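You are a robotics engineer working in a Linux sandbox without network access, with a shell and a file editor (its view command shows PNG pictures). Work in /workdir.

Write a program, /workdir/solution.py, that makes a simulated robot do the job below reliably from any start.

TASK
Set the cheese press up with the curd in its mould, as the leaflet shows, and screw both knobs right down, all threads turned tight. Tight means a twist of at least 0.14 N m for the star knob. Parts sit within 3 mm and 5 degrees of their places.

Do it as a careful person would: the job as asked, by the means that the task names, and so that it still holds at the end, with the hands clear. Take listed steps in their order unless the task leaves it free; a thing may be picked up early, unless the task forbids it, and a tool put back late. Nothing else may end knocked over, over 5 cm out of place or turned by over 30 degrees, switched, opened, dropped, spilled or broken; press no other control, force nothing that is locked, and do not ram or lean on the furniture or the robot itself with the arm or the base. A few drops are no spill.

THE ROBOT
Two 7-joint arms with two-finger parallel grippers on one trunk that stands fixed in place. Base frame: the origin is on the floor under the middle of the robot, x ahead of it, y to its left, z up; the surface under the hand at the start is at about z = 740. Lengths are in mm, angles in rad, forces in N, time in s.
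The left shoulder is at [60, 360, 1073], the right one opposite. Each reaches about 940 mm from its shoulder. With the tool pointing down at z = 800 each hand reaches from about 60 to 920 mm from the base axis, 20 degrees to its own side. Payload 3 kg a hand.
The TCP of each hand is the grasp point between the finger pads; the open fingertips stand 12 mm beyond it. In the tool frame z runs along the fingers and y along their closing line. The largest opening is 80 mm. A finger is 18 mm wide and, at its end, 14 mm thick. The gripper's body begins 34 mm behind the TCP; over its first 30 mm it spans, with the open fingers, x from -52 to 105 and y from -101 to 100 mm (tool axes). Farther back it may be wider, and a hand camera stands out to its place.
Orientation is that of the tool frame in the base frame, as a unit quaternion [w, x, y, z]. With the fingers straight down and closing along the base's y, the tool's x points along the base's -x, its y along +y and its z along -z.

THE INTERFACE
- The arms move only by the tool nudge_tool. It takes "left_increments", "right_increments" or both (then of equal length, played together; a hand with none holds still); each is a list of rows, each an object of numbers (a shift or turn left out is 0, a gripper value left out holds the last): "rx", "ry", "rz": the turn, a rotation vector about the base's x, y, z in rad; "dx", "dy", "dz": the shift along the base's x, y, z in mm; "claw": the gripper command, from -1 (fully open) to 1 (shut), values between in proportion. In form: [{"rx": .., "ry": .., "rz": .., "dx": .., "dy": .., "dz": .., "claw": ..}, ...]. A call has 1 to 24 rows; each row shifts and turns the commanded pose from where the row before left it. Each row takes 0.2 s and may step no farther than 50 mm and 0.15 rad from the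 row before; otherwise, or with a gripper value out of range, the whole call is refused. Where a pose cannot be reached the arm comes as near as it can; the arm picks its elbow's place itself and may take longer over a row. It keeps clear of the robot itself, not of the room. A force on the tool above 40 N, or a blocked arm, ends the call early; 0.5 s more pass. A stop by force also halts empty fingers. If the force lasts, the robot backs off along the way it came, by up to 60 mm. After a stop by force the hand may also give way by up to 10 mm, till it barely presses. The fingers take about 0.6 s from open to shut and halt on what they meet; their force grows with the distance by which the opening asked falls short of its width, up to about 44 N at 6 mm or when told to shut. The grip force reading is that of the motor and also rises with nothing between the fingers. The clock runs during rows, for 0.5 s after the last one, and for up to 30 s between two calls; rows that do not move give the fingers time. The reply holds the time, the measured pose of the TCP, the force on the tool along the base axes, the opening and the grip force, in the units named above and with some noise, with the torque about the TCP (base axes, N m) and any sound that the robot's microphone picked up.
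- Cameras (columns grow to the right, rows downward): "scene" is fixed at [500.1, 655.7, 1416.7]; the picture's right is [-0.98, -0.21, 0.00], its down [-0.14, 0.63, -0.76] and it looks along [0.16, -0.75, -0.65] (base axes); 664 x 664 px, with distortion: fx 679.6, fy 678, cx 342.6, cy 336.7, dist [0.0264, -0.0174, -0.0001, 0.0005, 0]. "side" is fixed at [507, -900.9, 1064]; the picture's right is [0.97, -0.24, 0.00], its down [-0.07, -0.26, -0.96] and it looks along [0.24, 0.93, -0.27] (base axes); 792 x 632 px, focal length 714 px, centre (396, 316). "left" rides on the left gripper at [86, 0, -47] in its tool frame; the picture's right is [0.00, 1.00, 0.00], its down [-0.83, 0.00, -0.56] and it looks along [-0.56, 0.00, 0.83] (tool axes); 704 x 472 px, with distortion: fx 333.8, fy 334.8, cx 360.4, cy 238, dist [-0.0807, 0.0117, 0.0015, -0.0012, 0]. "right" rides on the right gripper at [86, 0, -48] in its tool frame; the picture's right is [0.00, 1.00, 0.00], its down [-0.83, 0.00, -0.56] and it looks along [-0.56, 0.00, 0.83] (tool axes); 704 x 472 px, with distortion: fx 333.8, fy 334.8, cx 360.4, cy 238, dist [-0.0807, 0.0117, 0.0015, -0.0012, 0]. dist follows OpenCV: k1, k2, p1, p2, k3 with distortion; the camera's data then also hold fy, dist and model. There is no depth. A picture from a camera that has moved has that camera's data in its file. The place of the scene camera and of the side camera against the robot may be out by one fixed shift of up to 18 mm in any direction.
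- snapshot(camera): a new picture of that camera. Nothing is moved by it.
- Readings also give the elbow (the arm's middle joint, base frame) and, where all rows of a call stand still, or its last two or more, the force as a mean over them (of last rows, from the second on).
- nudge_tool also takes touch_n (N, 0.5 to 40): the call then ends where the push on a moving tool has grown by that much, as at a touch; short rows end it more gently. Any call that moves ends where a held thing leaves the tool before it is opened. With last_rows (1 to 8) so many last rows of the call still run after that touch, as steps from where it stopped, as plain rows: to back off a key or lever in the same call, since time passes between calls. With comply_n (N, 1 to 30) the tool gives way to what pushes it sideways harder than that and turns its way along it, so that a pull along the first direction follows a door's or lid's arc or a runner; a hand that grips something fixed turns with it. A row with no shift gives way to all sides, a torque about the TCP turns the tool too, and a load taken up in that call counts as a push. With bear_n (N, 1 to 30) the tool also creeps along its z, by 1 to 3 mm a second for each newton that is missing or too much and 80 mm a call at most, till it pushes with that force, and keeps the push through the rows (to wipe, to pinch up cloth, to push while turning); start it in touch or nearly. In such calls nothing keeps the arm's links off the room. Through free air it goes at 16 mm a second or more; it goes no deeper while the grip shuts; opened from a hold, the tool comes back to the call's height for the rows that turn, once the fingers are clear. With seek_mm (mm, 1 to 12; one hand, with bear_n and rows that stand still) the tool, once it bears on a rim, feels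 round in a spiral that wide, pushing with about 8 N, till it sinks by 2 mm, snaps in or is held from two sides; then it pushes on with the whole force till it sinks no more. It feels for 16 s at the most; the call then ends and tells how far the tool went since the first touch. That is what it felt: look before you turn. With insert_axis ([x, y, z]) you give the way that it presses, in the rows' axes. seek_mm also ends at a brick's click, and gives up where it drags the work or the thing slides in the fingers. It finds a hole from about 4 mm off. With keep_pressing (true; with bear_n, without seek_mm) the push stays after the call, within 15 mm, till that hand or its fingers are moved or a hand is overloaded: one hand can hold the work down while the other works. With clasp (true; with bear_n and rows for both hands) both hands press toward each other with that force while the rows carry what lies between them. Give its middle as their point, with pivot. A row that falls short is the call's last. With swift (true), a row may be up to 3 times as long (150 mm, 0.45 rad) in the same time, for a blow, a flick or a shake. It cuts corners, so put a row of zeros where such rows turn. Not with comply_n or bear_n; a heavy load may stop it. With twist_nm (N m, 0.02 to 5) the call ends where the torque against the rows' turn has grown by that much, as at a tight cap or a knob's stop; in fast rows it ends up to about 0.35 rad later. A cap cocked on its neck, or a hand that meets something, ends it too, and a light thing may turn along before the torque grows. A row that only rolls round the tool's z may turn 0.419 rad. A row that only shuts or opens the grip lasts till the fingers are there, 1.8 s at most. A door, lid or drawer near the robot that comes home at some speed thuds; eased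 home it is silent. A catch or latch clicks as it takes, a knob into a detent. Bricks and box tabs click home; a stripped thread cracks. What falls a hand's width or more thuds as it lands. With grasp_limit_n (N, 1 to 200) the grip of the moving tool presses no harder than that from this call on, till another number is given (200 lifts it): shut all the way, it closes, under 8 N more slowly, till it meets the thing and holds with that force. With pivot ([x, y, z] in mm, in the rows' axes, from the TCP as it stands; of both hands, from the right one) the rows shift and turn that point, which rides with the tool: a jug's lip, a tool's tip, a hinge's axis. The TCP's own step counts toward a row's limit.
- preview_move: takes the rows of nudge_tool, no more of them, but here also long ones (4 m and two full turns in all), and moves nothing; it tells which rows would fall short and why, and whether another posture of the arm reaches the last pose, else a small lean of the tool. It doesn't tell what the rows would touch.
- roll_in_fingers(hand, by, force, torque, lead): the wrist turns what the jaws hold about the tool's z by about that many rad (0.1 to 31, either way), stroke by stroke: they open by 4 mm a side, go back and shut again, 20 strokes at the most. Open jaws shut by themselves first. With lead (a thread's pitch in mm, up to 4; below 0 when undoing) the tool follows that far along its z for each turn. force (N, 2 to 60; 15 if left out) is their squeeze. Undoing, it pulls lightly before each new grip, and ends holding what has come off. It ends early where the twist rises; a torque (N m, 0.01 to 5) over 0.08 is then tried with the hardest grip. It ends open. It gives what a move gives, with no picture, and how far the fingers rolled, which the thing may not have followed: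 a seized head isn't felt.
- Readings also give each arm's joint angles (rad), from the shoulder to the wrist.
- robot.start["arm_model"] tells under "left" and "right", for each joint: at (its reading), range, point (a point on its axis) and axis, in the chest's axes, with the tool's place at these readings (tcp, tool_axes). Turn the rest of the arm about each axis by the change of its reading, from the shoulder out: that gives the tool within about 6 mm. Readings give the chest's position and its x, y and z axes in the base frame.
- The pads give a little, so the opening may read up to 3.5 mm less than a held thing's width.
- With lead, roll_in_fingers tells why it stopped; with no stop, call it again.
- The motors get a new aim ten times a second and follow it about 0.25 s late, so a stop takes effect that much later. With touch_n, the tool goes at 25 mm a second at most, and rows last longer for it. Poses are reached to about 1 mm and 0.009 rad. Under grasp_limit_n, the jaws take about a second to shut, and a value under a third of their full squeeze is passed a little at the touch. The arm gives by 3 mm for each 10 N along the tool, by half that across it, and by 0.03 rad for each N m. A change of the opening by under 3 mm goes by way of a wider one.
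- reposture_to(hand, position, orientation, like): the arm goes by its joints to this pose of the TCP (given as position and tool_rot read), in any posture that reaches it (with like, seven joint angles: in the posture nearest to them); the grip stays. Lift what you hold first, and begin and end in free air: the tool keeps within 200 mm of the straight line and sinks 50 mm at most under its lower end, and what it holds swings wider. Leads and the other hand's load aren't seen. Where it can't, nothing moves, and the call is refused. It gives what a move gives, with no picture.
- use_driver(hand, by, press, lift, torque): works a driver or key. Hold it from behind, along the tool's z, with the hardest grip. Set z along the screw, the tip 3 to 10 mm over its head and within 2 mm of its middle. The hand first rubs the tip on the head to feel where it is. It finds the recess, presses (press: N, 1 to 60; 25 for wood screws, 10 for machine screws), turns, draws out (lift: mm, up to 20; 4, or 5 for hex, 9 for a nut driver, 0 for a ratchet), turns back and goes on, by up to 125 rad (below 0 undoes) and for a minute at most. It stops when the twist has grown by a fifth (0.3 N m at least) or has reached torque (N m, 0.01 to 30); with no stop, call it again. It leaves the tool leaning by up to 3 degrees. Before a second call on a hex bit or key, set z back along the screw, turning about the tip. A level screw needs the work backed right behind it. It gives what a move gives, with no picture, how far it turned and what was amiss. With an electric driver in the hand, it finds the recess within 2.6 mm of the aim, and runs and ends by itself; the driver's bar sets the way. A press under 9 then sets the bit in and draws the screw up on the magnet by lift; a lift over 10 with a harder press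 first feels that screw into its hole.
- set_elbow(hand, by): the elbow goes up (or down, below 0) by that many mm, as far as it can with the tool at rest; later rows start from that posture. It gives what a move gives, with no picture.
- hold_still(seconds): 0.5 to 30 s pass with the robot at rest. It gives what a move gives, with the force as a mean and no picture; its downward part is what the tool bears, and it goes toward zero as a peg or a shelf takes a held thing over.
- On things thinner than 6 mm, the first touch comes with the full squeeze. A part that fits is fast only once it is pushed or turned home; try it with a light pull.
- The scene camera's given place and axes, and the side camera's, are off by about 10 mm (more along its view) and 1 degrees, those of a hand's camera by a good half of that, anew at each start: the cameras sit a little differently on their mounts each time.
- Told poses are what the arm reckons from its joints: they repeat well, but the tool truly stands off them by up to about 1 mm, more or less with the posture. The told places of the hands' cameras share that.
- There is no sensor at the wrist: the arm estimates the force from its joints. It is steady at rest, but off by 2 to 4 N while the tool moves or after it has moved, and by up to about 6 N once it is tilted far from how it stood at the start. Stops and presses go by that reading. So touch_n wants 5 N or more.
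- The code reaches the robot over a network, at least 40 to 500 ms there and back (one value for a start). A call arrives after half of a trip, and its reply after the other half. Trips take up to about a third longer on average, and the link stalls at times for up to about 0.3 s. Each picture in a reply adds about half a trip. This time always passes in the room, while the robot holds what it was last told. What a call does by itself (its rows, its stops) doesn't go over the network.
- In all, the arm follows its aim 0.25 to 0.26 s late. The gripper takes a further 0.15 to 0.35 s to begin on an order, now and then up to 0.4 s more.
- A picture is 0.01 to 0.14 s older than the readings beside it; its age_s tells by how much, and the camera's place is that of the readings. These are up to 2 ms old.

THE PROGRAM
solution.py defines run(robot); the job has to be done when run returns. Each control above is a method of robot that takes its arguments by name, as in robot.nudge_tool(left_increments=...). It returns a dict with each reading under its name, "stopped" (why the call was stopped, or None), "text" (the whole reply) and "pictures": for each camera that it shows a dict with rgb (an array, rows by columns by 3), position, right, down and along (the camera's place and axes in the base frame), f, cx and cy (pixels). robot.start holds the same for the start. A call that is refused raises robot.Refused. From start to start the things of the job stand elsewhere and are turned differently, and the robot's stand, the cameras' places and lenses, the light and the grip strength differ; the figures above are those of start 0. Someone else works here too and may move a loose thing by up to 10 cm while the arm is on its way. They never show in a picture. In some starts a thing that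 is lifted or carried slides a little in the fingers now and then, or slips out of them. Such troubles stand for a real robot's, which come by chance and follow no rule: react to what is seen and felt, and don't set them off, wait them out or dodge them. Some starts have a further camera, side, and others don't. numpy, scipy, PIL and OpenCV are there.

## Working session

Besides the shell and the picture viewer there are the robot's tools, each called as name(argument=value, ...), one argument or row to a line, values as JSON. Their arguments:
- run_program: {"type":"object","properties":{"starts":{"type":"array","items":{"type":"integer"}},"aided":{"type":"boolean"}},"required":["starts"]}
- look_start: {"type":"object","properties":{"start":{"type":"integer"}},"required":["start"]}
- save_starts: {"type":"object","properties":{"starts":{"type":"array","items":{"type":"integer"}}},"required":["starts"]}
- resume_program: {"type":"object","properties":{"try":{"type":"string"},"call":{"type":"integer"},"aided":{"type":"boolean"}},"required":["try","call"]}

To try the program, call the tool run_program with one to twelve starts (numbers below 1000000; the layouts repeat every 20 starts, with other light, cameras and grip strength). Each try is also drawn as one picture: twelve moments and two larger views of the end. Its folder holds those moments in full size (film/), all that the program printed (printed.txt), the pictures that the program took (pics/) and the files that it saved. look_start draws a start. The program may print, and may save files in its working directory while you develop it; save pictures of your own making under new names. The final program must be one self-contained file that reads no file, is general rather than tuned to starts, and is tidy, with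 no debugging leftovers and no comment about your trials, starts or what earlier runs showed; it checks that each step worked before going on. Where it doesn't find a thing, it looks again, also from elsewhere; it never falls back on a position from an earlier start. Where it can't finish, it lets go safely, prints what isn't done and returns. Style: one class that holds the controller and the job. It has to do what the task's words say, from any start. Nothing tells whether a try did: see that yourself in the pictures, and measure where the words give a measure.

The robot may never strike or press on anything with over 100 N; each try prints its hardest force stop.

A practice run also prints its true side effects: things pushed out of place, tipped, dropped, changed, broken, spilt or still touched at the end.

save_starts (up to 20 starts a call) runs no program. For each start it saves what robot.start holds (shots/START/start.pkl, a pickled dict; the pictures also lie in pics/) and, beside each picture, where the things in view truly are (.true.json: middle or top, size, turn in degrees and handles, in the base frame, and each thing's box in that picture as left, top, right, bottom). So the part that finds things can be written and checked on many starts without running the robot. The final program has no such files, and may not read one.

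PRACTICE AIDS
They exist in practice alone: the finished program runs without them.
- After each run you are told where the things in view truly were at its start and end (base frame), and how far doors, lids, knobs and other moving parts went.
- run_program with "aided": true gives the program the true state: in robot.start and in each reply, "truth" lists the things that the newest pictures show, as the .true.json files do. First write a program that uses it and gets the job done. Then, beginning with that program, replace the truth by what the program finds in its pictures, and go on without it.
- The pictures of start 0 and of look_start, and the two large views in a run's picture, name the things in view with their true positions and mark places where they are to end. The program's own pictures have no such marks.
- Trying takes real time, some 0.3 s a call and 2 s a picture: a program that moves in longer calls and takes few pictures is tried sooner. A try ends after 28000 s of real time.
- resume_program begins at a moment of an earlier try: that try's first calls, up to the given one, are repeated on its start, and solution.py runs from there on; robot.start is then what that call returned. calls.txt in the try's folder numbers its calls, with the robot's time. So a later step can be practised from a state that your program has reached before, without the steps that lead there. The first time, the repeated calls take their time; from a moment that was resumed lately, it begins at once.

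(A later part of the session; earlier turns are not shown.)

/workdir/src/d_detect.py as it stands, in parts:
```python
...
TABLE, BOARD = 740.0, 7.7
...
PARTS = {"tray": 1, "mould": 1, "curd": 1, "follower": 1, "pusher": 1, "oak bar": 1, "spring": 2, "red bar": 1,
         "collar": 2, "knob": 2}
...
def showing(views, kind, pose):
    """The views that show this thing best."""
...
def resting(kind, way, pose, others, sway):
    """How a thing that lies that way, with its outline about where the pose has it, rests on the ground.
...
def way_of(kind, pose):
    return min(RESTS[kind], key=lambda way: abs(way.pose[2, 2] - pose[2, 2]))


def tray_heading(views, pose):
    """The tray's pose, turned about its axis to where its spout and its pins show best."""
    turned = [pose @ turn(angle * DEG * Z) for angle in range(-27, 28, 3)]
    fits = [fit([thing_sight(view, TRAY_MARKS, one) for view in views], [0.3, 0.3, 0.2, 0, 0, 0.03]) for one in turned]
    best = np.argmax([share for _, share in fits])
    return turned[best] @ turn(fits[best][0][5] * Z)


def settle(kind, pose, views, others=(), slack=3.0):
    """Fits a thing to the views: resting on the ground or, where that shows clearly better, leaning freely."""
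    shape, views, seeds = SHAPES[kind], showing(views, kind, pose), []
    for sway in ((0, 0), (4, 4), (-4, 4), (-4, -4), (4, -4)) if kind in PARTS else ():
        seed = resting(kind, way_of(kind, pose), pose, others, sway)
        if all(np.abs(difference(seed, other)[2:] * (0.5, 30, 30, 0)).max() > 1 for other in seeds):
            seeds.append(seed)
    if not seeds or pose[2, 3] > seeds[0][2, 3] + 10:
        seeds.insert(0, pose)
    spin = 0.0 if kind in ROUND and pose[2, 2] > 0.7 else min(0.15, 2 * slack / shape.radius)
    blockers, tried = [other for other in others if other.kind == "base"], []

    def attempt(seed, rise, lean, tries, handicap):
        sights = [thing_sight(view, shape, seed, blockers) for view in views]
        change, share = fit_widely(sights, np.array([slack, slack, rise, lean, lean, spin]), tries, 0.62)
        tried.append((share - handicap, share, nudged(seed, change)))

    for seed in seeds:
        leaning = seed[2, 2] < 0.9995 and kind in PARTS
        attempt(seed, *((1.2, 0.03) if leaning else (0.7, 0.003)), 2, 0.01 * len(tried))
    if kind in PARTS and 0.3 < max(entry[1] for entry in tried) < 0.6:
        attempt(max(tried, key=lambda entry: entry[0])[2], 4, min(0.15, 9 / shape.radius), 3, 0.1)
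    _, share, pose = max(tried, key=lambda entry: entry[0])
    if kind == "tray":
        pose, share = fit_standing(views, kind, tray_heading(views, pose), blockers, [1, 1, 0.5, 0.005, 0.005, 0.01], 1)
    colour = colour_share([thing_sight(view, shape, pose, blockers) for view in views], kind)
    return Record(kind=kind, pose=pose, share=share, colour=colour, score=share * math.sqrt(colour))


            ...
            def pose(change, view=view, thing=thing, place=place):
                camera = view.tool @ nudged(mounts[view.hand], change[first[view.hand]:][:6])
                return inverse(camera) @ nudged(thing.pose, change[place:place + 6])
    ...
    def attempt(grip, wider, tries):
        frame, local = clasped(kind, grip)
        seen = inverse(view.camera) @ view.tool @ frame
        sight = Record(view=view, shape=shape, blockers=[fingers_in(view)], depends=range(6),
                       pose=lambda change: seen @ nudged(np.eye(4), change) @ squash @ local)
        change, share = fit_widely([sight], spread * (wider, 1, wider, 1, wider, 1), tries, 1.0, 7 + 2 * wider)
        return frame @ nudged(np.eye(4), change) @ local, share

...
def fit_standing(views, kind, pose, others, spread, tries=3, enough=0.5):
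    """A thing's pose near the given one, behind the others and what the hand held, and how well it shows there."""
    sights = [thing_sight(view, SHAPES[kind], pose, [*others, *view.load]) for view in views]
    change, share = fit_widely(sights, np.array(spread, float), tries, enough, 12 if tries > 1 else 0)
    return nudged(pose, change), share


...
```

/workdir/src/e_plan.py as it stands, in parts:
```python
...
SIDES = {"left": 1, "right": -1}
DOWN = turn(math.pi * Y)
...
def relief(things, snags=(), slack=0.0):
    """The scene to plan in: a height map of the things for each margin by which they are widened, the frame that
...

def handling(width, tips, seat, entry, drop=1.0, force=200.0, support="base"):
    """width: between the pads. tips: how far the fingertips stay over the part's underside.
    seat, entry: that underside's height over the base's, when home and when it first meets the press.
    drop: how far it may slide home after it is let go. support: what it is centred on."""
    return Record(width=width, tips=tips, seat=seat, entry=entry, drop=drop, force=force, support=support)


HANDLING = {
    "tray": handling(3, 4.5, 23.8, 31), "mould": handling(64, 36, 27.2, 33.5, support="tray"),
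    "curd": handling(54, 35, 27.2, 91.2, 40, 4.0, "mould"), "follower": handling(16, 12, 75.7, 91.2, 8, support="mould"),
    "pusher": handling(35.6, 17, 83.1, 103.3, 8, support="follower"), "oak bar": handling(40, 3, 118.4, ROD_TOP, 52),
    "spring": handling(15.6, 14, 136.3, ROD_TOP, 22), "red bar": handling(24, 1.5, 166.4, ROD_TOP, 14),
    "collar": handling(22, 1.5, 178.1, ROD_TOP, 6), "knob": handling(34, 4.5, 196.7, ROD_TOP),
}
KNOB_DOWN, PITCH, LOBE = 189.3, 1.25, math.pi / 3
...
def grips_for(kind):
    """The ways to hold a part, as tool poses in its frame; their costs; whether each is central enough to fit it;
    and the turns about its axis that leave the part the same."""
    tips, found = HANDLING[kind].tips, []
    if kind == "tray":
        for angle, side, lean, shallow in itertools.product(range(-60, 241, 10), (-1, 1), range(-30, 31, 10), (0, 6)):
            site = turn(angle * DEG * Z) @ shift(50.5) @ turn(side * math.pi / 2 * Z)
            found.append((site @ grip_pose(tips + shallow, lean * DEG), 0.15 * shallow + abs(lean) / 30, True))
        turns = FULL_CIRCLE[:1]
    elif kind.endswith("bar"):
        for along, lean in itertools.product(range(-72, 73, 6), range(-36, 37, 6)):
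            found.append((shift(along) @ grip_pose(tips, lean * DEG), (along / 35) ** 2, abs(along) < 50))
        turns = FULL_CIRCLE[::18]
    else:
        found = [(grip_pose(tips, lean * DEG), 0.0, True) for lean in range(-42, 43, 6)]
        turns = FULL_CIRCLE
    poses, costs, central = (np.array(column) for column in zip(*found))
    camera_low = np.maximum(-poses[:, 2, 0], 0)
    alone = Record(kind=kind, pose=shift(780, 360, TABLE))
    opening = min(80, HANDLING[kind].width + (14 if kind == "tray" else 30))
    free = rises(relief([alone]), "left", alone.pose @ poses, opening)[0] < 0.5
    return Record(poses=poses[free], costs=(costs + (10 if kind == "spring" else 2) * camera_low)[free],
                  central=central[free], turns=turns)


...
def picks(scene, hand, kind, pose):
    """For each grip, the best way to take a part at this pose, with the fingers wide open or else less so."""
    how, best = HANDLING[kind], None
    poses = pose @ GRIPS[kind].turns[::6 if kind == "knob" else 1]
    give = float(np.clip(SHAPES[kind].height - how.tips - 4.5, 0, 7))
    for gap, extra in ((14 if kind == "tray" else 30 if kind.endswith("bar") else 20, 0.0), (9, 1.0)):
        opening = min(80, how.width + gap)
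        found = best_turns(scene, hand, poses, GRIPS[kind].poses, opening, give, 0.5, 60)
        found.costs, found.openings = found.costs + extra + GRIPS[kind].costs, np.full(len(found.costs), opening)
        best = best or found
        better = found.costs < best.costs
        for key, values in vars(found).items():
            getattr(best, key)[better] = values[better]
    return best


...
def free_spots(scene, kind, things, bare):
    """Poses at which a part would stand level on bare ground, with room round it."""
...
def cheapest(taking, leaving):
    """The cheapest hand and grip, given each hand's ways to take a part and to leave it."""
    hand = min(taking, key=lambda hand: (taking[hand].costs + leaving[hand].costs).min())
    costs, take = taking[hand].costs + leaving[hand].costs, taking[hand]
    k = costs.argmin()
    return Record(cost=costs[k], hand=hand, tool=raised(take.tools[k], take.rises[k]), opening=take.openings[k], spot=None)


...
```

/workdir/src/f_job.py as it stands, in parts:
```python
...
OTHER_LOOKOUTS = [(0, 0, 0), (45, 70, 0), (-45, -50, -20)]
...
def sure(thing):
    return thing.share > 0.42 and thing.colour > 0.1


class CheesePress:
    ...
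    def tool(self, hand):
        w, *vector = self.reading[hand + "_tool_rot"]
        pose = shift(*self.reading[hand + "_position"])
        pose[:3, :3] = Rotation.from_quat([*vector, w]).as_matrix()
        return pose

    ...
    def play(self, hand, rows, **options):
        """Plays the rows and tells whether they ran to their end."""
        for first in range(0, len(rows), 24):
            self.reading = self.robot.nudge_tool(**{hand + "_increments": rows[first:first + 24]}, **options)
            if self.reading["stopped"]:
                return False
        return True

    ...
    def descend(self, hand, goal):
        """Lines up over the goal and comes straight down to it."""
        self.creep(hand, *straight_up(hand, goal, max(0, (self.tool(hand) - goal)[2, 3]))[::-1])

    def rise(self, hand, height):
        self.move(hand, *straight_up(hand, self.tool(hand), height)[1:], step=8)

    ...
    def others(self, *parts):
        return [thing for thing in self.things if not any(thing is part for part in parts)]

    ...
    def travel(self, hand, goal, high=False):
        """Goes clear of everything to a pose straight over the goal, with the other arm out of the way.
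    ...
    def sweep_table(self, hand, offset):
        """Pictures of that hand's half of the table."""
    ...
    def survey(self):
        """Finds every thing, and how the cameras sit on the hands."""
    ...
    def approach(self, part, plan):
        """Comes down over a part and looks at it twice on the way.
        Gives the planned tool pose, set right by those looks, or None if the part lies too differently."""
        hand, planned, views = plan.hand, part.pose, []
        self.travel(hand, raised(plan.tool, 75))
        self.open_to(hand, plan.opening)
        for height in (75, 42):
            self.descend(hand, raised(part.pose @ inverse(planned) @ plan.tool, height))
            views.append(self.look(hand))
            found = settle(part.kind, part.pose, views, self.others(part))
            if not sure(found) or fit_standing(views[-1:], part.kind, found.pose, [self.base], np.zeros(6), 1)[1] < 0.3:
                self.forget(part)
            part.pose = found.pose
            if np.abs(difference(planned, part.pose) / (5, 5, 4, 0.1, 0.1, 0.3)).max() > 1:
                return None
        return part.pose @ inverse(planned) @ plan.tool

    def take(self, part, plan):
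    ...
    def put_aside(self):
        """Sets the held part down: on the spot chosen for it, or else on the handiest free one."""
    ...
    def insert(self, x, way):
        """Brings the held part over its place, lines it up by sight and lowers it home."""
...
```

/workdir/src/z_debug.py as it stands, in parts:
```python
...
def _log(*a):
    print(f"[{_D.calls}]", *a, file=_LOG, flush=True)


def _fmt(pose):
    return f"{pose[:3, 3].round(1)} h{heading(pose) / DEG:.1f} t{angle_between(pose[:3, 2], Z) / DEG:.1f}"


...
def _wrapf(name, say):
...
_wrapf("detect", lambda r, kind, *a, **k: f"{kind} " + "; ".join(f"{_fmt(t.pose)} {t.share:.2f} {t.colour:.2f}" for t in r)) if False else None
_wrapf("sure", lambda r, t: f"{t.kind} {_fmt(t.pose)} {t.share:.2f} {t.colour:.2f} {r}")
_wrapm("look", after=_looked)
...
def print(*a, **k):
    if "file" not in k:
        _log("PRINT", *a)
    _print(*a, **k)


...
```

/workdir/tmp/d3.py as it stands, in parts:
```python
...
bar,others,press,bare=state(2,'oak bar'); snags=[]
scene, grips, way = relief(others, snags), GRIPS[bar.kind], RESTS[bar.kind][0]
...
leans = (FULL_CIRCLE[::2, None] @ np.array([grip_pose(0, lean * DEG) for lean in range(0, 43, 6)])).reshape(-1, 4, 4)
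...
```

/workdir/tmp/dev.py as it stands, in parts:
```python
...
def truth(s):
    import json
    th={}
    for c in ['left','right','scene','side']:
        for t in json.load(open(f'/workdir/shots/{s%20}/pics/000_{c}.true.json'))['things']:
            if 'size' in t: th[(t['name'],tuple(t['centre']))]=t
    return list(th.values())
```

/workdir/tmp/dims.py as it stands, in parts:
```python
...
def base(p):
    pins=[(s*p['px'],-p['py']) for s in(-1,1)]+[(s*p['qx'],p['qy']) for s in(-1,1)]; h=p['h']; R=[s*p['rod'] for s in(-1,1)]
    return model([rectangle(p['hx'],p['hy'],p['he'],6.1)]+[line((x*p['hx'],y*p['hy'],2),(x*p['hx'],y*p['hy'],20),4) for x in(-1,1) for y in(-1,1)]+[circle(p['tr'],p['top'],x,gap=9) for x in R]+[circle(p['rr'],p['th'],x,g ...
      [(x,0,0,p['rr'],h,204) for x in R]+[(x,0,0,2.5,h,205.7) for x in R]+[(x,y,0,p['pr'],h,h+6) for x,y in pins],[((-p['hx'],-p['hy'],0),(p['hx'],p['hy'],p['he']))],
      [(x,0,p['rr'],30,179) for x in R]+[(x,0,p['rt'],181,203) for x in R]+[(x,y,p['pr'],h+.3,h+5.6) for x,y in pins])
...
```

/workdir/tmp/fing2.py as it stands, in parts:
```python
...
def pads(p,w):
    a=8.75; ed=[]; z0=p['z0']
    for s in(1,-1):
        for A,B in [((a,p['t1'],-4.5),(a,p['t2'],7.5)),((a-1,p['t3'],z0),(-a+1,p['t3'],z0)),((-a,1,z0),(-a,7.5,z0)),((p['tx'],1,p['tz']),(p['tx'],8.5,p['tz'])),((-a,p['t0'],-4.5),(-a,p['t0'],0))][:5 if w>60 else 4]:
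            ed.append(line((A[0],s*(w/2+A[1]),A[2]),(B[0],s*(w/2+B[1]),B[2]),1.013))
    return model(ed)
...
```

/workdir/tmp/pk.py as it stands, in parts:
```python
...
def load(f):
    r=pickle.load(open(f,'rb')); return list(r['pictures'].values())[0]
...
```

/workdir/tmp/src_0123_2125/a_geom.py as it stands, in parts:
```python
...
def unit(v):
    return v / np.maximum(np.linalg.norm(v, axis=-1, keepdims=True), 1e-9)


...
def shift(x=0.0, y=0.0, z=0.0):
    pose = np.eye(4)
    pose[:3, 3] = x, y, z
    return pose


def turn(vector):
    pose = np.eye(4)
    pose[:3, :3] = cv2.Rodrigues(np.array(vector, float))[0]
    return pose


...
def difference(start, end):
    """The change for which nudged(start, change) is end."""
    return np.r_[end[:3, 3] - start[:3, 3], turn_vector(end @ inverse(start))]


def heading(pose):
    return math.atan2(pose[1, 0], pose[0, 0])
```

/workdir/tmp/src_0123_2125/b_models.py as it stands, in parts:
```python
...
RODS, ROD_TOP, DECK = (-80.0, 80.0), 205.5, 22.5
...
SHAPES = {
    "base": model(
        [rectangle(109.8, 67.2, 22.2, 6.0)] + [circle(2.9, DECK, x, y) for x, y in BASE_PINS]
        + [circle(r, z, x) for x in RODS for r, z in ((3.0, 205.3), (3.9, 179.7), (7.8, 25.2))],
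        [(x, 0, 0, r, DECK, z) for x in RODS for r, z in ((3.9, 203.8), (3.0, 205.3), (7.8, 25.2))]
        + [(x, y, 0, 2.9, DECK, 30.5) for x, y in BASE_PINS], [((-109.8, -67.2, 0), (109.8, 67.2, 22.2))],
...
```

```bash
cd /workdir; cp -r src tmp/src_0123_2350; python3 - <<'EOF'
import re
def sub(f,a,b,n=1):
    s=open(f).read(); assert s.count(a)>=1,(f,a); assert n is None or s.count(a)==n,(f,a,s.count(a)); open(f,'w').write(s.replace(a,b))
E='src/e_plan.py'; F='src/f_job.py'; D='src/d_detect.py'
sub(E,'''def handling(width, tips, seat, entry, drop=1.0, force=200.0, support="base"):
    """width: between the pads. tips: how far the fingertips stay over the part's underside.
    seat, entry: that underside's height over the base's, when home and when it first meets the press.
    drop: how far it may slide home after it is let go. support: what it is centred on."""
    return Record(width=width, tips=tips, seat=seat, entry=entry, drop=drop, force=force, support=support)


HANDLING = {
    "tray": handling(3, 4.5, 23.8, 31), "mould": handling(64, 36, 27.2, 33.5, support="tray"),
    "curd": handling(54, 35, 27.2, 91.2, 40, 4.0, "mould"), "follower": handling(16, 12, 75.7, 91.2, 8, support="mould"),
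    "pusher": handling(35.6, 17, 83.1, 103.3, 8, support="follower"), "oak bar": handling(40, 3, 118.4, ROD_TOP, 52),
    "spring": handling(15.6, 14, 136.3, ROD_TOP, 22), "red bar": handling(24, 1.5, 166.4, ROD_TOP, 14),
    "collar": handling(22, 1.5, 178.1, ROD_TOP, 6), "knob": handling(34, 4.5, 196.7, ROD_TOP),
}''','''def handling(width, tips, give, seat, entry, drop=1.0, force=200.0, support="base"):
    """width: between the pads. tips: how far the fingertips stay over the part's underside; give: how much more they may.
    seat, entry: that underside's height over the base's, when home and when it first meets the press.
    drop: how far it may slide home after it is let go. support: what it is centred on."""
    return Record(width=width, tips=tips, give=give, seat=seat, entry=entry, drop=drop, force=force, support=support)


HANDLING = {
    "tray": handling(3, 4.5, 1, 23.8, 31),
    "mould": handling(64, 36, 7, 27.2, 33.5, support="tray"),
    "curd": handling(54, 24, 3, 27.2, 91.2, 52, 4.5, support="mould"),
    "follower": handling(16, 12, 7, 75.7, 91.2, 8, support="mould"),
    "pusher": handling(35.6, 17, 7, 83.1, 103.3, 8, support="follower"),
    "oak bar": handling(40, 3, 7, 118.4, ROD_TOP, 52),
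    "spring": handling(15.6, 14, 7, 136.3, ROD_TOP, 22),
    "red bar": handling(24, 1.5, 5, 166.4, ROD_TOP, 14),
    "collar": handling(22, 1.5, 3, 178.1, ROD_TOP, 6),
    "knob": handling(34, 4.5, 7, 196.7, ROD_TOP),
}''')
sub(E,'''    give = float(np.clip(SHAPES[kind].height - how.tips - 4.5, 0, 7))
''','')
sub(E,'opening, give, 0.5, 60)\n        found.costs','opening, how.give, 0.5, 60)\n        found.costs')
sub(E,'range(-30, 31, 10), (0, 6)):','range(-30, 31, 10), (0, 3, 6)):')
sub(E,'0.15 * shallow + abs(lean) / 30','0.3 * shallow + abs(lean) / 30')
sub(D,'''    shape, views, seeds = SHAPES[kind], showing(views, kind, pose), []
    for sway in ((0, 0), (4, 4), (-4, 4), (-4, -4), (4, -4)) if kind in PARTS else ():
        seed = resting(kind, way_of(kind, pose), pose, others, sway)
        if all(np.abs(difference(seed, other)[2:] * (0.5, 30, 30, 0)).max() > 1 for other in seeds):
            seeds.append(seed)
    if not seeds or pose[2, 3] > seeds[0][2, 3] + 10:
        seeds.insert(0, pose)
''','''    shape, views, way, seeds = SHAPES[kind], showing(views, kind, pose), way_of(kind, pose), []
    for x, y in ((0, 0), (2, 2), (-2, 2), (-2, -2), (2, -2)) if kind in PARTS else ():
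        seed = resting(kind, way, shift(-x, -y) @ pose, others, (2 * x, 2 * y))
        if all(np.abs(difference(seed, other)[2:] * (0.5, 30, 30, 0)).max() > 1 for other in seeds):
            seeds.append(seed)
    if not seeds or pose[2, 3] > seeds[0][2, 3] + 10 or leans(way, pose):
        seeds.insert(0, pose)
''')
sub(D,'''        leaning = seed[2, 2] < 0.9995 and kind in PARTS
        attempt(seed, *((1.2, 0.03) if leaning else (0.7, 0.003)), 2, 0.01 * len(tried))
''','''        attempt(seed, *((1.2, 0.03) if leans(way, seed) and kind in PARTS else (0.7, 0.003)), 2, 0.01 * len(tried))
''')
sub(D,'''def tray_heading(''','''def leans(way, pose):
    return (pose @ inverse(way.pose))[2, 2] < 0.9995


def tray_heading(''')
sub(F,'''            if not sure(found) or fit_standing(views[-1:], part.kind, found.pose, [self.base], np.zeros(6), 1)[1] < 0.3:''',
'''            if found.share < 0.42 or fit_standing(views[-1:], part.kind, found.pose, [self.base], np.zeros(6), 1)[1] < 0.3:''')
sub(F,'''    return thing.share > 0.42 and thing.colour > 0.1''','''    return thing.share > 0.42 and thing.colour > (0.03 if thing.share > 0.6 else 0.1)''')
sub('src/z_debug.py','''_wrapf("sure",''','''_wrapf("settle", lambda t, kind, pose, views, *a: f"{t.kind} n{len(views)} {_fmt(t.pose)} {t.share:.2f} {t.colour:.2f}")
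_wrapf("sure",''')
EOF
cat tmp/dev.py | head -30; cat tmp/e6.py
```

```text
import sys,glob,pickle,os
sys.path.insert(0,'/workdir/tmp')
from pk import grid
for _f in sorted(glob.glob('/workdir/src/[a-y]_*.py')): exec(compile(open(_f).read(),_f,'exec'))
np.set_printoptions(suppress=True,precision=3,linewidth=200)
if 'CAMERA_MOUNT' not in globals():
    CAMERA_MOUNT=shift(86,0,-47.5); CAMERA_MOUNT[:3,:3]=Rotation.from_matrix(np.array([[0,1,0],[-0.8269,0,-0.5624],[-0.5624,0,0.8269]]).T).as_matrix()
def loadv(f):
    r=pickle.load(open(f,'rb')); h,p=list(r['pictures'].items())[0]; st=r['read']
    v=make_view(h,p,st[h+'_position'],st[h+'_grip_width']); v.rgb=p['rgb']; v.f=f; v.told=np.array(p['position']); return v
def overlay(v,items,size=360,pad=12,box=None,gamma=0.75,raw=False):
    U=[]
    for shape,pose,bl in items:
        t=trace(v,shape,pose,bl,3)
        if t is not None:
            ok=(t.strength*np.exp(-0.5*(t.places/0.8)**2)).max(1); U.append(np.c_[t.pixels,ok])
    U=np.vstack(U) if U else np.array([[352,236,0.]])
    if box is None:
        lo=U[:,:2].min(0)-pad; hi=U[:,:2].max(0)+pad; c=(lo+hi)/2; s=(hi-lo).max()
    else: c=np.array(box[:2],float); s=box[2]
    k=size/s; A=np.array([[-k,0,size/2+k*c[0]],[0,-k,size/2+k*c[1]]])
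    im=cv2.warpAffine((255*(v.rgb[:,:,::-1]/255.)**gamma).astype(np.uint8),A,(size,size),flags=cv2.INTER_CUBIC)
    if not raw:
      for x,y,o in U:
        q=A@[x,y,1]; cv2.circle(im,(int(q[0]*16),int(q[1]*16)),14,(0,255,0) if o>0.4 else (255,0,255),-1,cv2.LINE_AA,4)
    return im
def truth(s):
    import json
    th={}
    for c in ['left','right','scene','side']:


def _main(job):
    global RODS
    job.survey()
    x = min(RODS, key=lambda x: carry(job.base.pose, (x, 0, 0))[0] + 0.3 * carry(job.base.pose, (x, 0, 0))[1])
    if job.reading["left_position"][0] % 2 > 1:
        x = -x
    STEPS[:] = [("knob", x)]
    RODS = (x, x)
    for _ in range(8):
        if job.tightened:
            break
        job.attempt(job.next_leg)
    job.clear_away()
```

```bash
cd /workdir; cat > tmp/ed.py <<'EOF'
def sub(f,a,b,n=1):
    s=open(f).read(); assert s.count(a)>=1,(f,a); assert n is None or s.count(a)==n,(f,a,s.count(a)); open(f,'w').write(s.replace(a,b))
B='src/b_models.py'; C='src/c_vision.py'; D='src/d_detect.py'; E='src/e_plan.py'; F='src/f_job.py'; ZZ='src/z_debug.py'
EOF
python3 - <<'EOF'
exec(open('tmp/ed.py').read())
sub(D,'others, (2 * x, 2 * y))','others, (3 * x, 3 * y))')
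sub(D,'        seeds.insert(0, pose)\n','        seeds.append(pose)\n')
EOF
cat > tmp/e7.py <<'EOF'


def _drop(job, part, rng):
    plan = None
    scene = relief(job.things, job.snags)
    taking = {hand: picks(scene, hand, part.kind, part.pose) for hand in SIDES}
    plan = cheapest(taking, {hand: Record(costs=0) for hand in SIDES})
    if plan.cost > 14:
        return
    for _ in range(2):
        if not job.held:
            job.take(part, plan)
    if not job.held:
        return
    hand = plan.hand
    if part.kind == "curd" and HANDLING["curd"].force > 5:
        job.put_aside()
        return
    spots = [s for s in free_spots(job.scene(part), "tray", job.others(part), job.bare) if s[0, 3] > 620 and s[1, 3] * SIDES[hand] > 0]
    if not spots:
        spots = [part.pose]
    spot = spots[rng.integers(len(spots))]
    height = rng.uniform(90, 220)
    goal = shift(*spot[:2, 3], TABLE + height) @ turn(heading(job.tool(hand) @ DOWN) * Z) @ DOWN
    way = unit(job.base.pose[:3, 3] * (1, 1, 0) - spot[:3, 3] * (1, 1, 0))
    job.travel(hand, shift(*-40 * way) @ goal)
    job.descend(hand, shift(*-40 * way) @ goal)
    job.play(hand, [{"dx": 15 * way[0], "dy": 15 * way[1], "claw": -1.0}] * 4)
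    _log("DROPPED", part.kind, spot[:2, 3], "from", height)
    job.held = None
    job.things = job.others(part)
    job.things.append(Record(kind="mould", pose=shift(*spot[:2, 3], TABLE)) if part.kind in ("mould", "curd", "tray") else Record(kind="collar", pose=shift(*spot[:2, 3], TABLE)))
    job.rise(hand, 40)


def _main(job):
    seed = int(job.reading["left_position"][0] * 10)
    rng = np.random.default_rng(seed)
    job.survey()
    HANDLING["curd"].force = {0: 15.0}.get(seed % 6, 4.5)
    _log("curd force", HANDLING["curd"].force)
    parts = [t for t in job.things if t.kind in PARTS]
    for part in sorted(parts, key=lambda t: SHAPES[t.kind].height):
        job.attempt(lambda: _drop(job, part, rng))
        job.held = None
    snap, seen = job.robot.snapshot, {}

    def snapshot(**k):
        r = snap(**k)
        for t in r.get("truth", []):
            seen.setdefault((t["name"], tuple(t["centre"])), t)
        return r
    job.robot.snapshot = snapshot
    for offset in OTHER_LOOKOUTS[:2]:
        for hand in SIDES:
            job.sweep_table(hand, offset)
    pickle.dump(list(seen.values()), open("truth.pkl", "wb"))
EOF
./build.sh tmp/e7.py
```

```text
2091 solution.py
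```

run_program(
  starts=[61,62,77,79,60,69],
  aided=true,
)

```text
start 61: the program ran to its end; ended at 517 s after 344 calls; force stops 0; side effects: press mould on the floor; press tray was dropped, not set down; press bar was dropped, not set down; press yoke was dropped, not set down; picture: runs/015_start61/film.png
truly, at the start (base frame, mm): cheese press base middle [783.0, 14.0, 843.0], turned -179.0 degrees; whey tray middle [771.0, 318.0, 757.0], turned -45.0 degrees; cheese mould middle [815.0, 181.0, 780.0], turned -93.0 degrees; fresh curd middle [571.0, 251.0, 764.0], turned 115.0 degrees; cheese follower middle [578.0, -47.0, 754.0], turned 118.0 degrees; pusher block middle [689.0, -111.0, 757.0], turned 110.0 degrees; oak pressure bar middle [850.0, -315.0, 757.0], turned -90.0 degrees; red cross bar middle [785.0, -315.0, 754.0], turned -90.0 degrees; press spring middle [645.0, -22.0, 755.0], turned -15.0 degrees; brass collar middle [928.0, -303.0, 744.0], turned 11.0 degrees; press spring middle [716.0, -344.0, 763.0], turned 10.0 degrees; brass collar middle [669.0, -398.0, 752.0], turned -95.0 degrees; star knob middle [594.0, -146.0, 749.0], turned -174.0 degrees; star knob middle [576.0, -319.0, 749.0], turned -135.0 degrees; cheese mould board middle [753.0, 254.0, 744.0], turned -93.0 degrees; press spring board middle [750.0, -315.0, 750.0], turned -90.0 degrees
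truly, at the end (base frame, mm): cheese press base middle [783.0, 14.0, 843.0], turned -179.0 degrees; whey tray middle [707.0, 284.0, 757.0], turned -45.0 degrees; cheese mould middle [-367.0, 1197.0, 32.0], turned 134.0 degrees; fresh curd middle [571.0, 251.0, 764.0], turned 115.0 degrees; cheese follower middle [786.0, -378.0, 772.0], turned 122.0 degrees; pusher block middle [738.0, -423.0, 765.0], turned 2.0 degrees; oak pressure bar middle [791.0, -259.0, 757.0], turned -90.0 degrees; red cross bar middle [668.0, -555.0, 746.0], turned -90.0 degrees; press spring middle [658.0, -367.0, 756.0], turned 77.0 degrees; brass collar middle [928.0, -303.0, 744.0], turned 11.0 degrees; press spring middle [902.0, -217.0, 748.0], turned -170.0 degrees; brass collar middle [748.0, -580.0, 744.0], turned -95.0 degrees; star knob middle [790.0, -271.0, 775.0], turned -166.0 degrees; star knob middle [789.0, -305.0, 775.0], turned -139.0 degrees; orange t-shirt middle [670.0, 511.0, 751.0], its own corners (two of the hem, then the upper outer ends) [[790.0, 535.0, 753.0], [788.0, 470.0, 749.0], [702.0, 441.0, 749.0], [703.0, 584.0, 751.0]], the middle of its top edge [795.0, 514.0, 748.0], 27% lying open; press spring board middle [750.0, -315.0, 750.0], turned -90.0 degrees
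Setback: the fingers missed the curd

start 62: the program ran to its end; ended at 537 s after 353 calls; force stops 0; side effects: none; picture: runs/015_start62/film.png
truly, at the start (base frame, mm): cheese press base middle [761.0, 24.0, 843.0], turned 0.0 degrees; whey tray middle [868.0, 340.0, 757.0], turned 172.0 degrees; cheese mould middle [801.0, 183.0, 780.0], turned 150.0 degrees; fresh curd middle [682.0, 343.0, 772.0], turned -87.0 degrees; cheese follower middle [673.0, 183.0, 762.0], turned 14.0 degrees; pusher block middle [624.0, -161.0, 757.0], turned 148.0 degrees; oak pressure bar middle [947.0, -379.0, 749.0], turned -115.0 degrees; red cross bar middle [785.0, -315.0, 754.0], turned -90.0 degrees; press spring middle [816.0, -110.0, 755.0], turned 129.0 degrees; brass collar middle [605.0, -40.0, 744.0], turned -111.0 degrees; press spring middle [605.0, -81.0, 755.0], turned 8.0 degrees; brass collar middle [777.0, -139.0, 744.0], turned 169.0 degrees; star knob middle [565.0, -255.0, 749.0], turned 144.0 degrees; star knob middle [650.0, -396.0, 757.0], turned -27.0 degrees; cheese mould board middle [761.0, 264.0, 744.0], turned -87.0 degrees; press spring board middle [750.0, -315.0, 750.0], turned -90.0 degrees
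truly, at the end (base frame, mm): cheese press base middle [761.0, 24.0, 843.0], turned 0.0 degrees; whey tray middle [819.0, 356.0, 757.0], turned 172.0 degrees; cheese mould middle [726.0, 222.0, 780.0], turned 149.0 degrees; fresh curd middle [676.0, 373.0, 772.0], turned -87.0 degrees; cheese follower middle [664.0, 200.0, 762.0], turned 14.0 degrees; pusher block middle [688.0, -376.0, 784.0], turned 148.0 degrees; oak pressure bar middle [947.0, -379.0, 749.0], turned -115.0 degrees; red cross bar middle [701.0, -149.0, 751.0], turned -90.0 degrees; press spring middle [645.0, -346.0, 756.0], turned 57.0 degrees; brass collar middle [625.0, -543.0, 744.0], turned -110.0 degrees; press spring middle [587.0, -95.0, 755.0], turned 8.0 degrees; brass collar middle [729.0, -554.0, 744.0], turned 167.0 degrees; star knob middle [793.0, -282.0, 757.0], turned 154.0 degrees; star knob middle [687.0, -378.0, 757.0], turned -23.0 degrees; orange t-shirt middle [670.0, 511.0, 751.0], its own corners (two of the hem, then the upper outer ends) [[790.0, 535.0, 753.0], [788.0, 470.0, 749.0], [702.0, 441.0, 749.0], [703.0, 584.0, 751.0]], the middle of its top edge [795.0, 514.0, 748.0], 27% lying open; press spring board middle [750.0, -315.0, 750.0], turned -90.0 degrees

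start 77: the program ran to its end; ended at 607 s after 350 calls; force stops 0; side effects: none; picture: runs/015_start77/film.png
truly, at the start (base frame, mm): cheese press base middle [765.0, -40.0, 843.0], turned -88.0 degrees; whey tray middle [729.0, 202.0, 757.0], turned 119.0 degrees; cheese mould middle [874.0, 136.0, 778.0], turned 89.0 degrees; fresh curd middle [575.0, 270.0, 764.0], turned -123.0 degrees; cheese follower middle [596.0, 60.0, 754.0], turned 39.0 degrees; pusher block middle [877.0, 32.0, 757.0], turned 166.0 degrees; oak pressure bar middle [905.0, -349.0, 755.0], turned 147.0 degrees; red cross bar middle [785.0, -315.0, 754.0], turned -90.0 degrees; press spring middle [557.0, -381.0, 755.0], turned -62.0 degrees; brass collar middle [788.0, -181.0, 744.0], turned -5.0 degrees; press spring middle [581.0, -425.0, 755.0], turned -176.0 degrees; brass collar middle [625.0, -191.0, 749.0], turned -71.0 degrees; star knob middle [561.0, -272.0, 749.0], turned -140.0 degrees; star knob middle [665.0, -310.0, 757.0], turned 44.0 degrees; cheese mould board middle [750.0, 245.0, 744.0], turned -90.0 degrees; orange t-shirt middle [671.0, 511.0, 751.0], its own corners (two of the hem, then the upper outer ends) [[790.0, 535.0, 753.0], [788.0, 469.0, 749.0], [702.0, 441.0, 749.0], [703.0, 584.0, 751.0]], the middle of its top edge [796.0, 514.0, 748.0], 27% lying open
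truly, at the end (base frame, mm): cheese press base middle [765.0, -40.0, 843.0], turned -88.0 degrees; whey tray middle [738.0, 233.0, 757.0], turned 115.0 degrees; cheese mould middle [659.0, 30.0, 772.0], turned -102.0 degrees; fresh curd middle [575.0, 270.0, 764.0], turned -127.0 degrees; cheese follower middle [565.0, 70.0, 754.0], turned 30.0 degrees; pusher block middle [877.0, 32.0, 757.0], turned 166.0 degrees; oak pressure bar middle [798.0, -284.0, 763.0], turned 148.0 degrees; red cross bar middle [608.0, -88.0, 746.0], turned -89.0 degrees; press spring middle [843.0, -226.0, 756.0], turned -124.0 degrees; brass collar middle [751.0, -534.0, 744.0], turned -3.0 degrees; press spring middle [803.0, -287.0, 787.0], turned -177.0 degrees; brass collar middle [622.0, -545.0, 744.0], turned 109.0 degrees; star knob middle [684.0, -384.0, 757.0], turned -139.0 degrees; star knob middle [655.0, -359.0, 757.0], turned 89.0 degrees; orange t-shirt middle [671.0, 511.0, 751.0], its own corners (two of the hem, then the upper outer ends) [[790.0, 535.0, 753.0], [788.0, 469.0, 749.0], [702.0, 441.0, 749.0], [703.0, 584.0, 751.0]], the middle of its top edge [796.0, 514.0, 748.0], 27% lying open; press spring board middle [750.0, -315.0, 750.0], turned -90.0 degrees
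Setback: the left arm was stopped: stopped in row 1 (left hand): the held thing left the tool; the commanded pose is now the measured one
Setback: the left hand did not get through: it fell short

start 79: the program ran to its end; ended at 596 s after 344 calls; force stops 0; side effects: press curd broken; picture: runs/015_start79/film.png
truly, at the start (base frame, mm): cheese press base middle [759.0, 12.0, 843.0], turned 64.0 degrees; whey tray middle [914.0, 300.0, 754.0], turned 91.0 degrees; cheese mould middle [701.0, 202.0, 780.0], turned 47.0 degrees; fresh curd middle [675.0, 377.0, 772.0], turned -90.0 degrees; cheese follower middle [598.0, 282.0, 758.0], turned -4.0 degrees; pusher block middle [590.0, 63.0, 757.0], turned -76.0 degrees; oak pressure bar middle [893.0, -350.0, 754.0], turned 91.0 degrees; red cross bar middle [785.0, -265.0, 754.0], turned -90.0 degrees; press spring middle [611.0, -101.0, 755.0], turned 111.0 degrees; brass collar middle [675.0, -247.0, 752.0], turned -90.0 degrees; press spring middle [737.0, -423.0, 755.0], turned -173.0 degrees; brass collar middle [604.0, -377.0, 744.0], turned 8.0 degrees; star knob middle [570.0, -152.0, 749.0], turned -149.0 degrees; star knob middle [570.0, -285.0, 749.0], turned -109.0 degrees; cheese mould board middle [750.0, 295.0, 744.0], turned -90.0 degrees; press spring board middle [750.0, -265.0, 750.0], turned -90.0 degrees
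truly, at the end (base frame, mm): cheese press base middle [759.0, 12.0, 843.0], turned 64.0 degrees; whey tray middle [766.0, 266.0, 757.0], turned 94.0 degrees; cheese mould middle [689.0, 210.0, 788.0], turned 46.0 degrees; fresh curd middle [568.0, 61.0, 764.0], turned -125.0 degrees; cheese follower middle [585.0, 304.0, 754.0], turned -4.0 degrees; pusher block middle [605.0, 78.0, 757.0], turned -76.0 degrees; oak pressure bar middle [893.0, -350.0, 754.0], turned 91.0 degrees; red cross bar middle [773.0, -520.0, 746.0], turned -90.0 degrees; press spring middle [586.0, -120.0, 755.0], turned 111.0 degrees; brass collar middle [666.0, -477.0, 744.0], turned -90.0 degrees; press spring middle [712.0, -413.0, 748.0], turned 176.0 degrees; brass collar middle [540.0, -427.0, 744.0], turned 11.0 degrees; star knob middle [556.0, -166.0, 749.0], turned -149.0 degrees; star knob middle [707.0, -330.0, 757.0], turned -107.0 degrees; orange t-shirt middle [670.0, 561.0, 751.0], its own corners (two of the hem, then the upper outer ends) [[790.0, 585.0, 753.0], [788.0, 520.0, 749.0], [702.0, 491.0, 749.0], [703.0, 634.0, 751.0]], the middle of its top edge [795.0, 564.0, 748.0], 27% lying open; press spring board middle [750.0, -265.0, 750.0], turned -90.0 degrees
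Setback: the collar is not where it was

start 60: the program ran to its end; ended at 642 s after 376 calls; force stops 0; side effects: press pusher on the floor; press yoke was dropped, not set down; press bar was dropped, not set down; press tray was dropped, not set down; picture: runs/015_start60/film.png
truly, at the start (base frame, mm): cheese press base middle [603.0, -19.0, 843.0], turned 90.0 degrees; whey tray middle [799.0, 290.0, 757.0], turned -92.0 degrees; cheese mould middle [858.0, 148.0, 780.0], turned 25.0 degrees; fresh curd middle [676.0, 321.0, 772.0], turned -92.0 degrees; cheese follower middle [568.0, 177.0, 754.0], turned -90.0 degrees; pusher block middle [797.0, 57.0, 757.0], turned -50.0 degrees; oak pressure bar middle [922.0, -325.0, 755.0], turned -175.0 degrees; red cross bar middle [785.0, -315.0, 754.0], turned -90.0 degrees; press spring middle [836.0, -440.0, 755.0], turned -116.0 degrees; brass collar middle [672.0, -203.0, 752.0], turned -93.0 degrees; press spring middle [565.0, -230.0, 755.0], turned 175.0 degrees; brass collar middle [718.0, -263.0, 752.0], turned 156.0 degrees; star knob middle [570.0, -176.0, 749.0], turned -163.0 degrees; star knob middle [611.0, -274.0, 750.0], turned 174.0 degrees; cheese mould board middle [749.0, 237.0, 744.0], turned -92.0 degrees; press spring board middle [750.0, -315.0, 750.0], turned -90.0 degrees
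truly, at the end (base frame, mm): cheese press base middle [603.0, -19.0, 843.0], turned 90.0 degrees; whey tray middle [829.0, 360.0, 757.0], turned -80.0 degrees; cheese mould middle [656.0, 33.0, 796.0], turned -135.0 degrees; fresh curd middle [639.0, 269.0, 772.0], turned -180.0 degrees; cheese follower middle [773.0, 123.0, 762.0], turned -160.0 degrees; pusher block middle [294.0, 368.0, 17.0], turned -79.0 degrees; oak pressure bar middle [760.0, -132.0, 760.0], turned -161.0 degrees; red cross bar middle [696.0, -408.0, 754.0], turned -90.0 degrees; press spring middle [653.0, -389.0, 756.0], turned -91.0 degrees; brass collar middle [772.0, -557.0, 744.0], turned 162.0 degrees; press spring middle [799.0, -272.0, 763.0], turned 175.0 degrees; brass collar middle [688.0, -518.0, 744.0], turned 157.0 degrees; star knob middle [775.0, -19.0, 749.0], turned -162.0 degrees; star knob middle [744.0, -396.0, 757.0], turned -29.0 degrees; orange t-shirt middle [671.0, 511.0, 751.0], its own corners (two of the hem, then the upper outer ends) [[790.0, 535.0, 753.0], [788.0, 469.0, 749.0], [702.0, 441.0, 749.0], [703.0, 584.0, 751.0]], the middle of its top edge [796.0, 514.0, 748.0], 27% lying open; press spring board middle [750.0, -316.0, 750.0], turned -90.0 degrees
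Setback: the left hand did not get through: it fell short

start 69: the program ran to its end; ended at 580 s after 359 calls; force stops 0; side effects: none; picture: runs/015_start69/film.png
truly, at the start (base frame, mm): cheese press base middle [696.0, -60.0, 843.0], turned -74.0 degrees; whey tray middle [888.0, 329.0, 755.0], turned -167.0 degrees; cheese mould middle [797.0, 188.0, 780.0], turned 121.0 degrees; fresh curd middle [675.0, 327.0, 772.0], turned -90.0 degrees; cheese follower middle [572.0, 134.0, 754.0], turned -84.0 degrees; pusher block middle [792.0, 103.0, 762.0], turned 115.0 degrees; oak pressure bar middle [831.0, -206.0, 757.0], turned 90.0 degrees; red cross bar middle [785.0, -315.0, 754.0], turned -90.0 degrees; press spring middle [882.0, -181.0, 755.0], turned 58.0 degrees; brass collar middle [819.0, -472.0, 744.0], turned -111.0 degrees; press spring middle [751.0, -324.0, 763.0], turned 78.0 degrees; brass collar middle [565.0, -292.0, 744.0], turned 24.0 degrees; star knob middle [634.0, -302.0, 757.0], turned -69.0 degrees; star knob middle [605.0, -375.0, 750.0], turned -120.0 degrees; cheese mould board middle [750.0, 245.0, 744.0], turned -90.0 degrees
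truly, at the end (base frame, mm): cheese press base middle [695.0, -61.0, 843.0], turned -74.0 degrees; whey tray middle [715.0, 243.0, 757.0], turned -169.0 degrees; cheese mould middle [800.0, 203.0, 780.0], turned 121.0 degrees; fresh curd middle [736.0, 397.0, 767.0], turned -108.0 degrees; cheese follower middle [857.0, 336.0, 762.0], turned -110.0 degrees; pusher block middle [713.0, 235.0, 770.0], turned 70.0 degrees; oak pressure bar middle [831.0, -206.0, 757.0], turned 90.0 degrees; red cross bar middle [791.0, -297.0, 754.0], turned -90.0 degrees; press spring middle [882.0, -181.0, 755.0], turned 58.0 degrees; brass collar middle [771.0, -573.0, 744.0], turned -111.0 degrees; press spring middle [691.0, -380.0, 763.0], turned 77.0 degrees; brass collar middle [658.0, -526.0, 744.0], turned 20.0 degrees; star knob middle [609.0, -275.0, 750.0], turned 156.0 degrees; star knob middle [601.0, -387.0, 749.0], turned -121.0 degrees; orange t-shirt middle [670.0, 512.0, 751.0], its own corners (two of the hem, then the upper outer ends) [[790.0, 535.0, 753.0], [787.0, 471.0, 749.0], [701.0, 445.0, 749.0], [703.0, 584.0, 751.0]], the middle of its top edge [795.0, 514.0, 747.0], 27% lying open; press spring board middle [750.0, -315.0, 750.0], turned -90.0 degrees
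Setback: the right hand did not get through: stopped in row 5 (right hand): the force on the tool changed by as much as was asked; the commanded pose now lies on the row's line, as far along as the tool got
Setback: the right hand did not get through: it fell short
```

```bash
cd /workdir; f() { sed 's/the commanded pose is now the measured one//' | cut -c1-190; }; for s in 61 62 77 79 60 69; do echo "-- $s"; grep -E "curd force" runs/015_start$s/log.txt; grep -A7 -E "settle curd n2" runs/015_start$s/log.txt | grep -E "shut|fit_held|  !|PRINT|DROP" | f; grep -E "short" runs/015_start$s/log.txt | f; grep DROPPED runs/015_start$s/log.txt | awk '{printf "%s %d; ", $3, $NF}'; echo; done; echo; for s in 61 62 64 66 68 71 72 74 76 77 78; do echo -n "$s oak: ";  awk '/== \(.oak/{f=1} /== \(.spring/{f=0} f' runs/014_start$s/log.txt | grep "let go" | tail -1 | cut -c1-70; done
```

```text
-- 61
[37] curd force 15.0
[250]     shut w 42.8 g 10.4
[251] PRINT Setback: the fingers missed the curd
collar 214; red 125; tray 162; oak 203; knob 154; knob 117; follower 195; spring 126; spring 187; pusher 149; mould 129; 
-- 62
[37] curd force 4.5
[255]     shut w 50.9 g 2.0
[258]     fit_held curd 0.64 [-0.85 -0.03  2.09][-0.  -0.3  0. ]
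[262]   ! nudge_tool None ['heard: thud'] [687.1, 323.7, 904.3] F [-1.4, 1.8, -1.6] w 80.2
[262] DROPPED curd [682.5  342.17] from 164.01310074087172
collar 151; collar 91; red 97; tray 165; knob 126; knob 162; follower 161; spring 152; spring 165; pusher 135; curd 164; mould 198; 
-- 77
[37] curd force 4.5
[254]     shut w 49.3 g 5.3
[257]     fit_held curd 0.28 [0.83 0.41 8.23][-0.4  6.3  0.1]
[258]   ! nudge_tool stopped in row 1 (left hand): the held thing left the tool;  [] [574.9, 270.1, 802.0] F [-1.2, -0.7, 1.1] w 0.0
[258] PRINT Setback: the left arm was stopped: stopped in row 1 (left hand): the held thing left the tool; 
[277]   short left [-40.46   9.07  52.67][ 0.2 -0.1  0.5] goal [887.86 174.13 838.23] stretch [760.98] roll [-3.11] q [0.194, 1.309, 0.113, 0.417, -0.115, 1.415, -3.086]
[277] PRINT Setback: the left hand did not get through: it fell short
collar 177; collar 184; red 173; tray 212; oak 95; knob 170; knob 157; follower 192; spring 201; spring 218; 
-- 79
[37] curd force 15.0
[243]     shut w 46.5 g 5.7
[246]     fit_held curd 0.61 [-1.96 -0.02  2.86][-0.1 -0.2 -0. ]
[251]     fit_held curd 0.76 [ 1.54  0.11 -0.66][-0.1  0.3 -0. ]
[252]   ! nudge_tool stopped in row 7 (left hand): the force on the tool changed by as much as was asked; the commanded pose now lies on the row's line, as far along as the tool got [] [569.
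collar 205; red 188; tray 157; knob 133; knob 182; follower 130; spring 108; spring 103; pusher 154; mould 183; 
-- 60
[37] curd force 4.5
[276]     shut w 49.2 g 2.8
[279]     fit_held curd 0.55 [-0.02 -0.07  0.93][ 0.2  0.3 -0. ]
[283]   ! nudge_tool None ['heard: thud'] [682.8, 182.2, 904.8] F [0.8, -0.4, -0.9] w 79.9
[283] DROPPED curd [690. 200.] from 164.37445543447626
[172]   short right [-0.5 -0.2 -2.1][-0.1  0.1  0.1] goal [ 609.8 -274.5  784.7] stretch [482.5] roll [0.49] q [0.073, 0.541, 0.065, 2.15, 0.232, 0.489, 0.536]
[303]   short left [-42.82   9.44  39.05][-0.1 -0.3 -0.3] goal [891.02 170.96 849.85] stretch [764.42] roll [-2.91] q [0.199, 1.285, 0.093, 0.468, -0.089, 1.386, -2.899]
[303] PRINT Setback: the left hand did not get through: it fell short
collar 198; collar 156; red 159; tray 205; oak 163; knob 120; knob 135; follower 91; spring 131; spring 153; pusher 192; curd 164; 
-- 69
[37] curd force 4.5
[260]     shut w 50.3 g 4.5
[263]     fit_held curd 0.69 [-0.46 -0.07  0.91][-0.   0.3  0. ]
[267] DROPPED curd [750. 300.] from 152.61359044959997
[223]   short right [ 4.65 -2.14 10.43][ 0.3 -0.7 -0.2] goal [ 880.55 -180.66  768.97] stretch [685.19] roll [-2.1] q [0.099, 1.216, 0.161, 1.065, -0.953, 0.387, -2.04]
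[223] PRINT Setback: the right hand did not get through: it fell short
[224]   short right [ -4.8    2.6  -11.35][-0.4  0.4  0.3] goal [ 885.2  -182.8   988.65] stretch [661.09] roll [-2.37] q [-0.007, 0.84, 0.344, 1.272, -0.857, 0.595, -2.208]
collar 212; collar 201; red 107; tray 212; knob 219; knob 195; follower 160; spring 197; pusher 172; curd 152; mould 171; 

61 oak: [369]     let go [ -0.1   0.2 136.3] h0.2 t0.2 F [-1.0, -1.6, 3.3]
62 oak: [296]     let go [  0.9   0.1 135.7] h-0.2 t0.2 F [-0.6, -0.5, -0.5]
64 oak: [311]     let go [ -0.   -0.2 142.1] h0.3 t0.2 F [-0.2, -0.1, 1.0]
66 oak: [376]     let go [ -0.3  -0.3 167.1] h-0.1 t0.0 F [2.0, 1.1, -0.5]
68 oak: [563]     let go [ -0.1  -0.6 170.7] h0.2 t0.0 F [0.9, 0.7, 0.8]
71 oak: [428]     let go [ -0.1   0.  131.1] h-179.8 t0.1 F [-1.2, -0.8, -0.2]
72 oak: [249]     let go [  0.1  -0.1 171.5] h-0.1 t0.2 F [0.6, 0.6, -1.1]
74 oak: [298]     let go [  0.4  -0.3 142.4] h179.7 t0.2 F [0.6, 0.2, -1.1]
76 oak: [266]     let go [  0.   -0.8 163.5] h-179.8 t0.2 F [1.2, -1.1, -0.7]
77 oak: [432]     let go [ -0.1   0.6 169. ] h179.5 t0.1 F [0.9, 0.7, 0.1]
78 oak: [268]     let go [ -0.6  -0.2 142.5] h0.2 t0.3 F [2.2, 0.9, -0.4]
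```

```bash
cd /workdir; python3 - <<'EOF'
import pickle
for s in (61,62,77,79,60,69):
    T=pickle.load(open(f'runs/015_start{s}/truth.pkl','rb'))
    print(s,'; '.join(f"{t['name'].split()[-1]} {tuple(int(c) for c in t['centre'])} t{t.get('tilt')}" for t in T if t.get('tilt',0)>3 and 'shirt' not in t['name']))
print(T[0])
EOF
```

```text
61 mould (-367, 1197, 32) t90; follower (786, -378, 772) t25; block (738, -423, 765) t180; spring (658, -367, 756) t90; spring (902, -217, 748) t90
62 spring (645, -346, 756) t90
77 bar (798, -284, 763) t4; spring (843, -226, 756) t90; spring (803, -287, 787) t4; collar (622, -545, 744) t180; knob (655, -359, 757) t180
79 mould (689, 210, 788) t18; bar (893, -350, 754) t14; spring (712, -413, 748) t90
60 tray (829, 360, 757) t9; curd (639, 269, 772) t180; block (294, 368, 17) t180; bar (760, -132, 760) t90; spring (653, -389, 756) t90; collar (772, -557, 744) t180; knob (744, -396, 757) t180
69 curd (736, 397, 767) t90; block (713, 235, 770) t90; knob (609, -275, 750) t7
{'name': 'cheese press base', 'centre': [695.0, -61.0, 843.0], 'size': [220.0, 135.0, 206.0], 'yaw': -74.0, 'tilt': 0, 'foot_top_z': [740.0, 946.0]}
```

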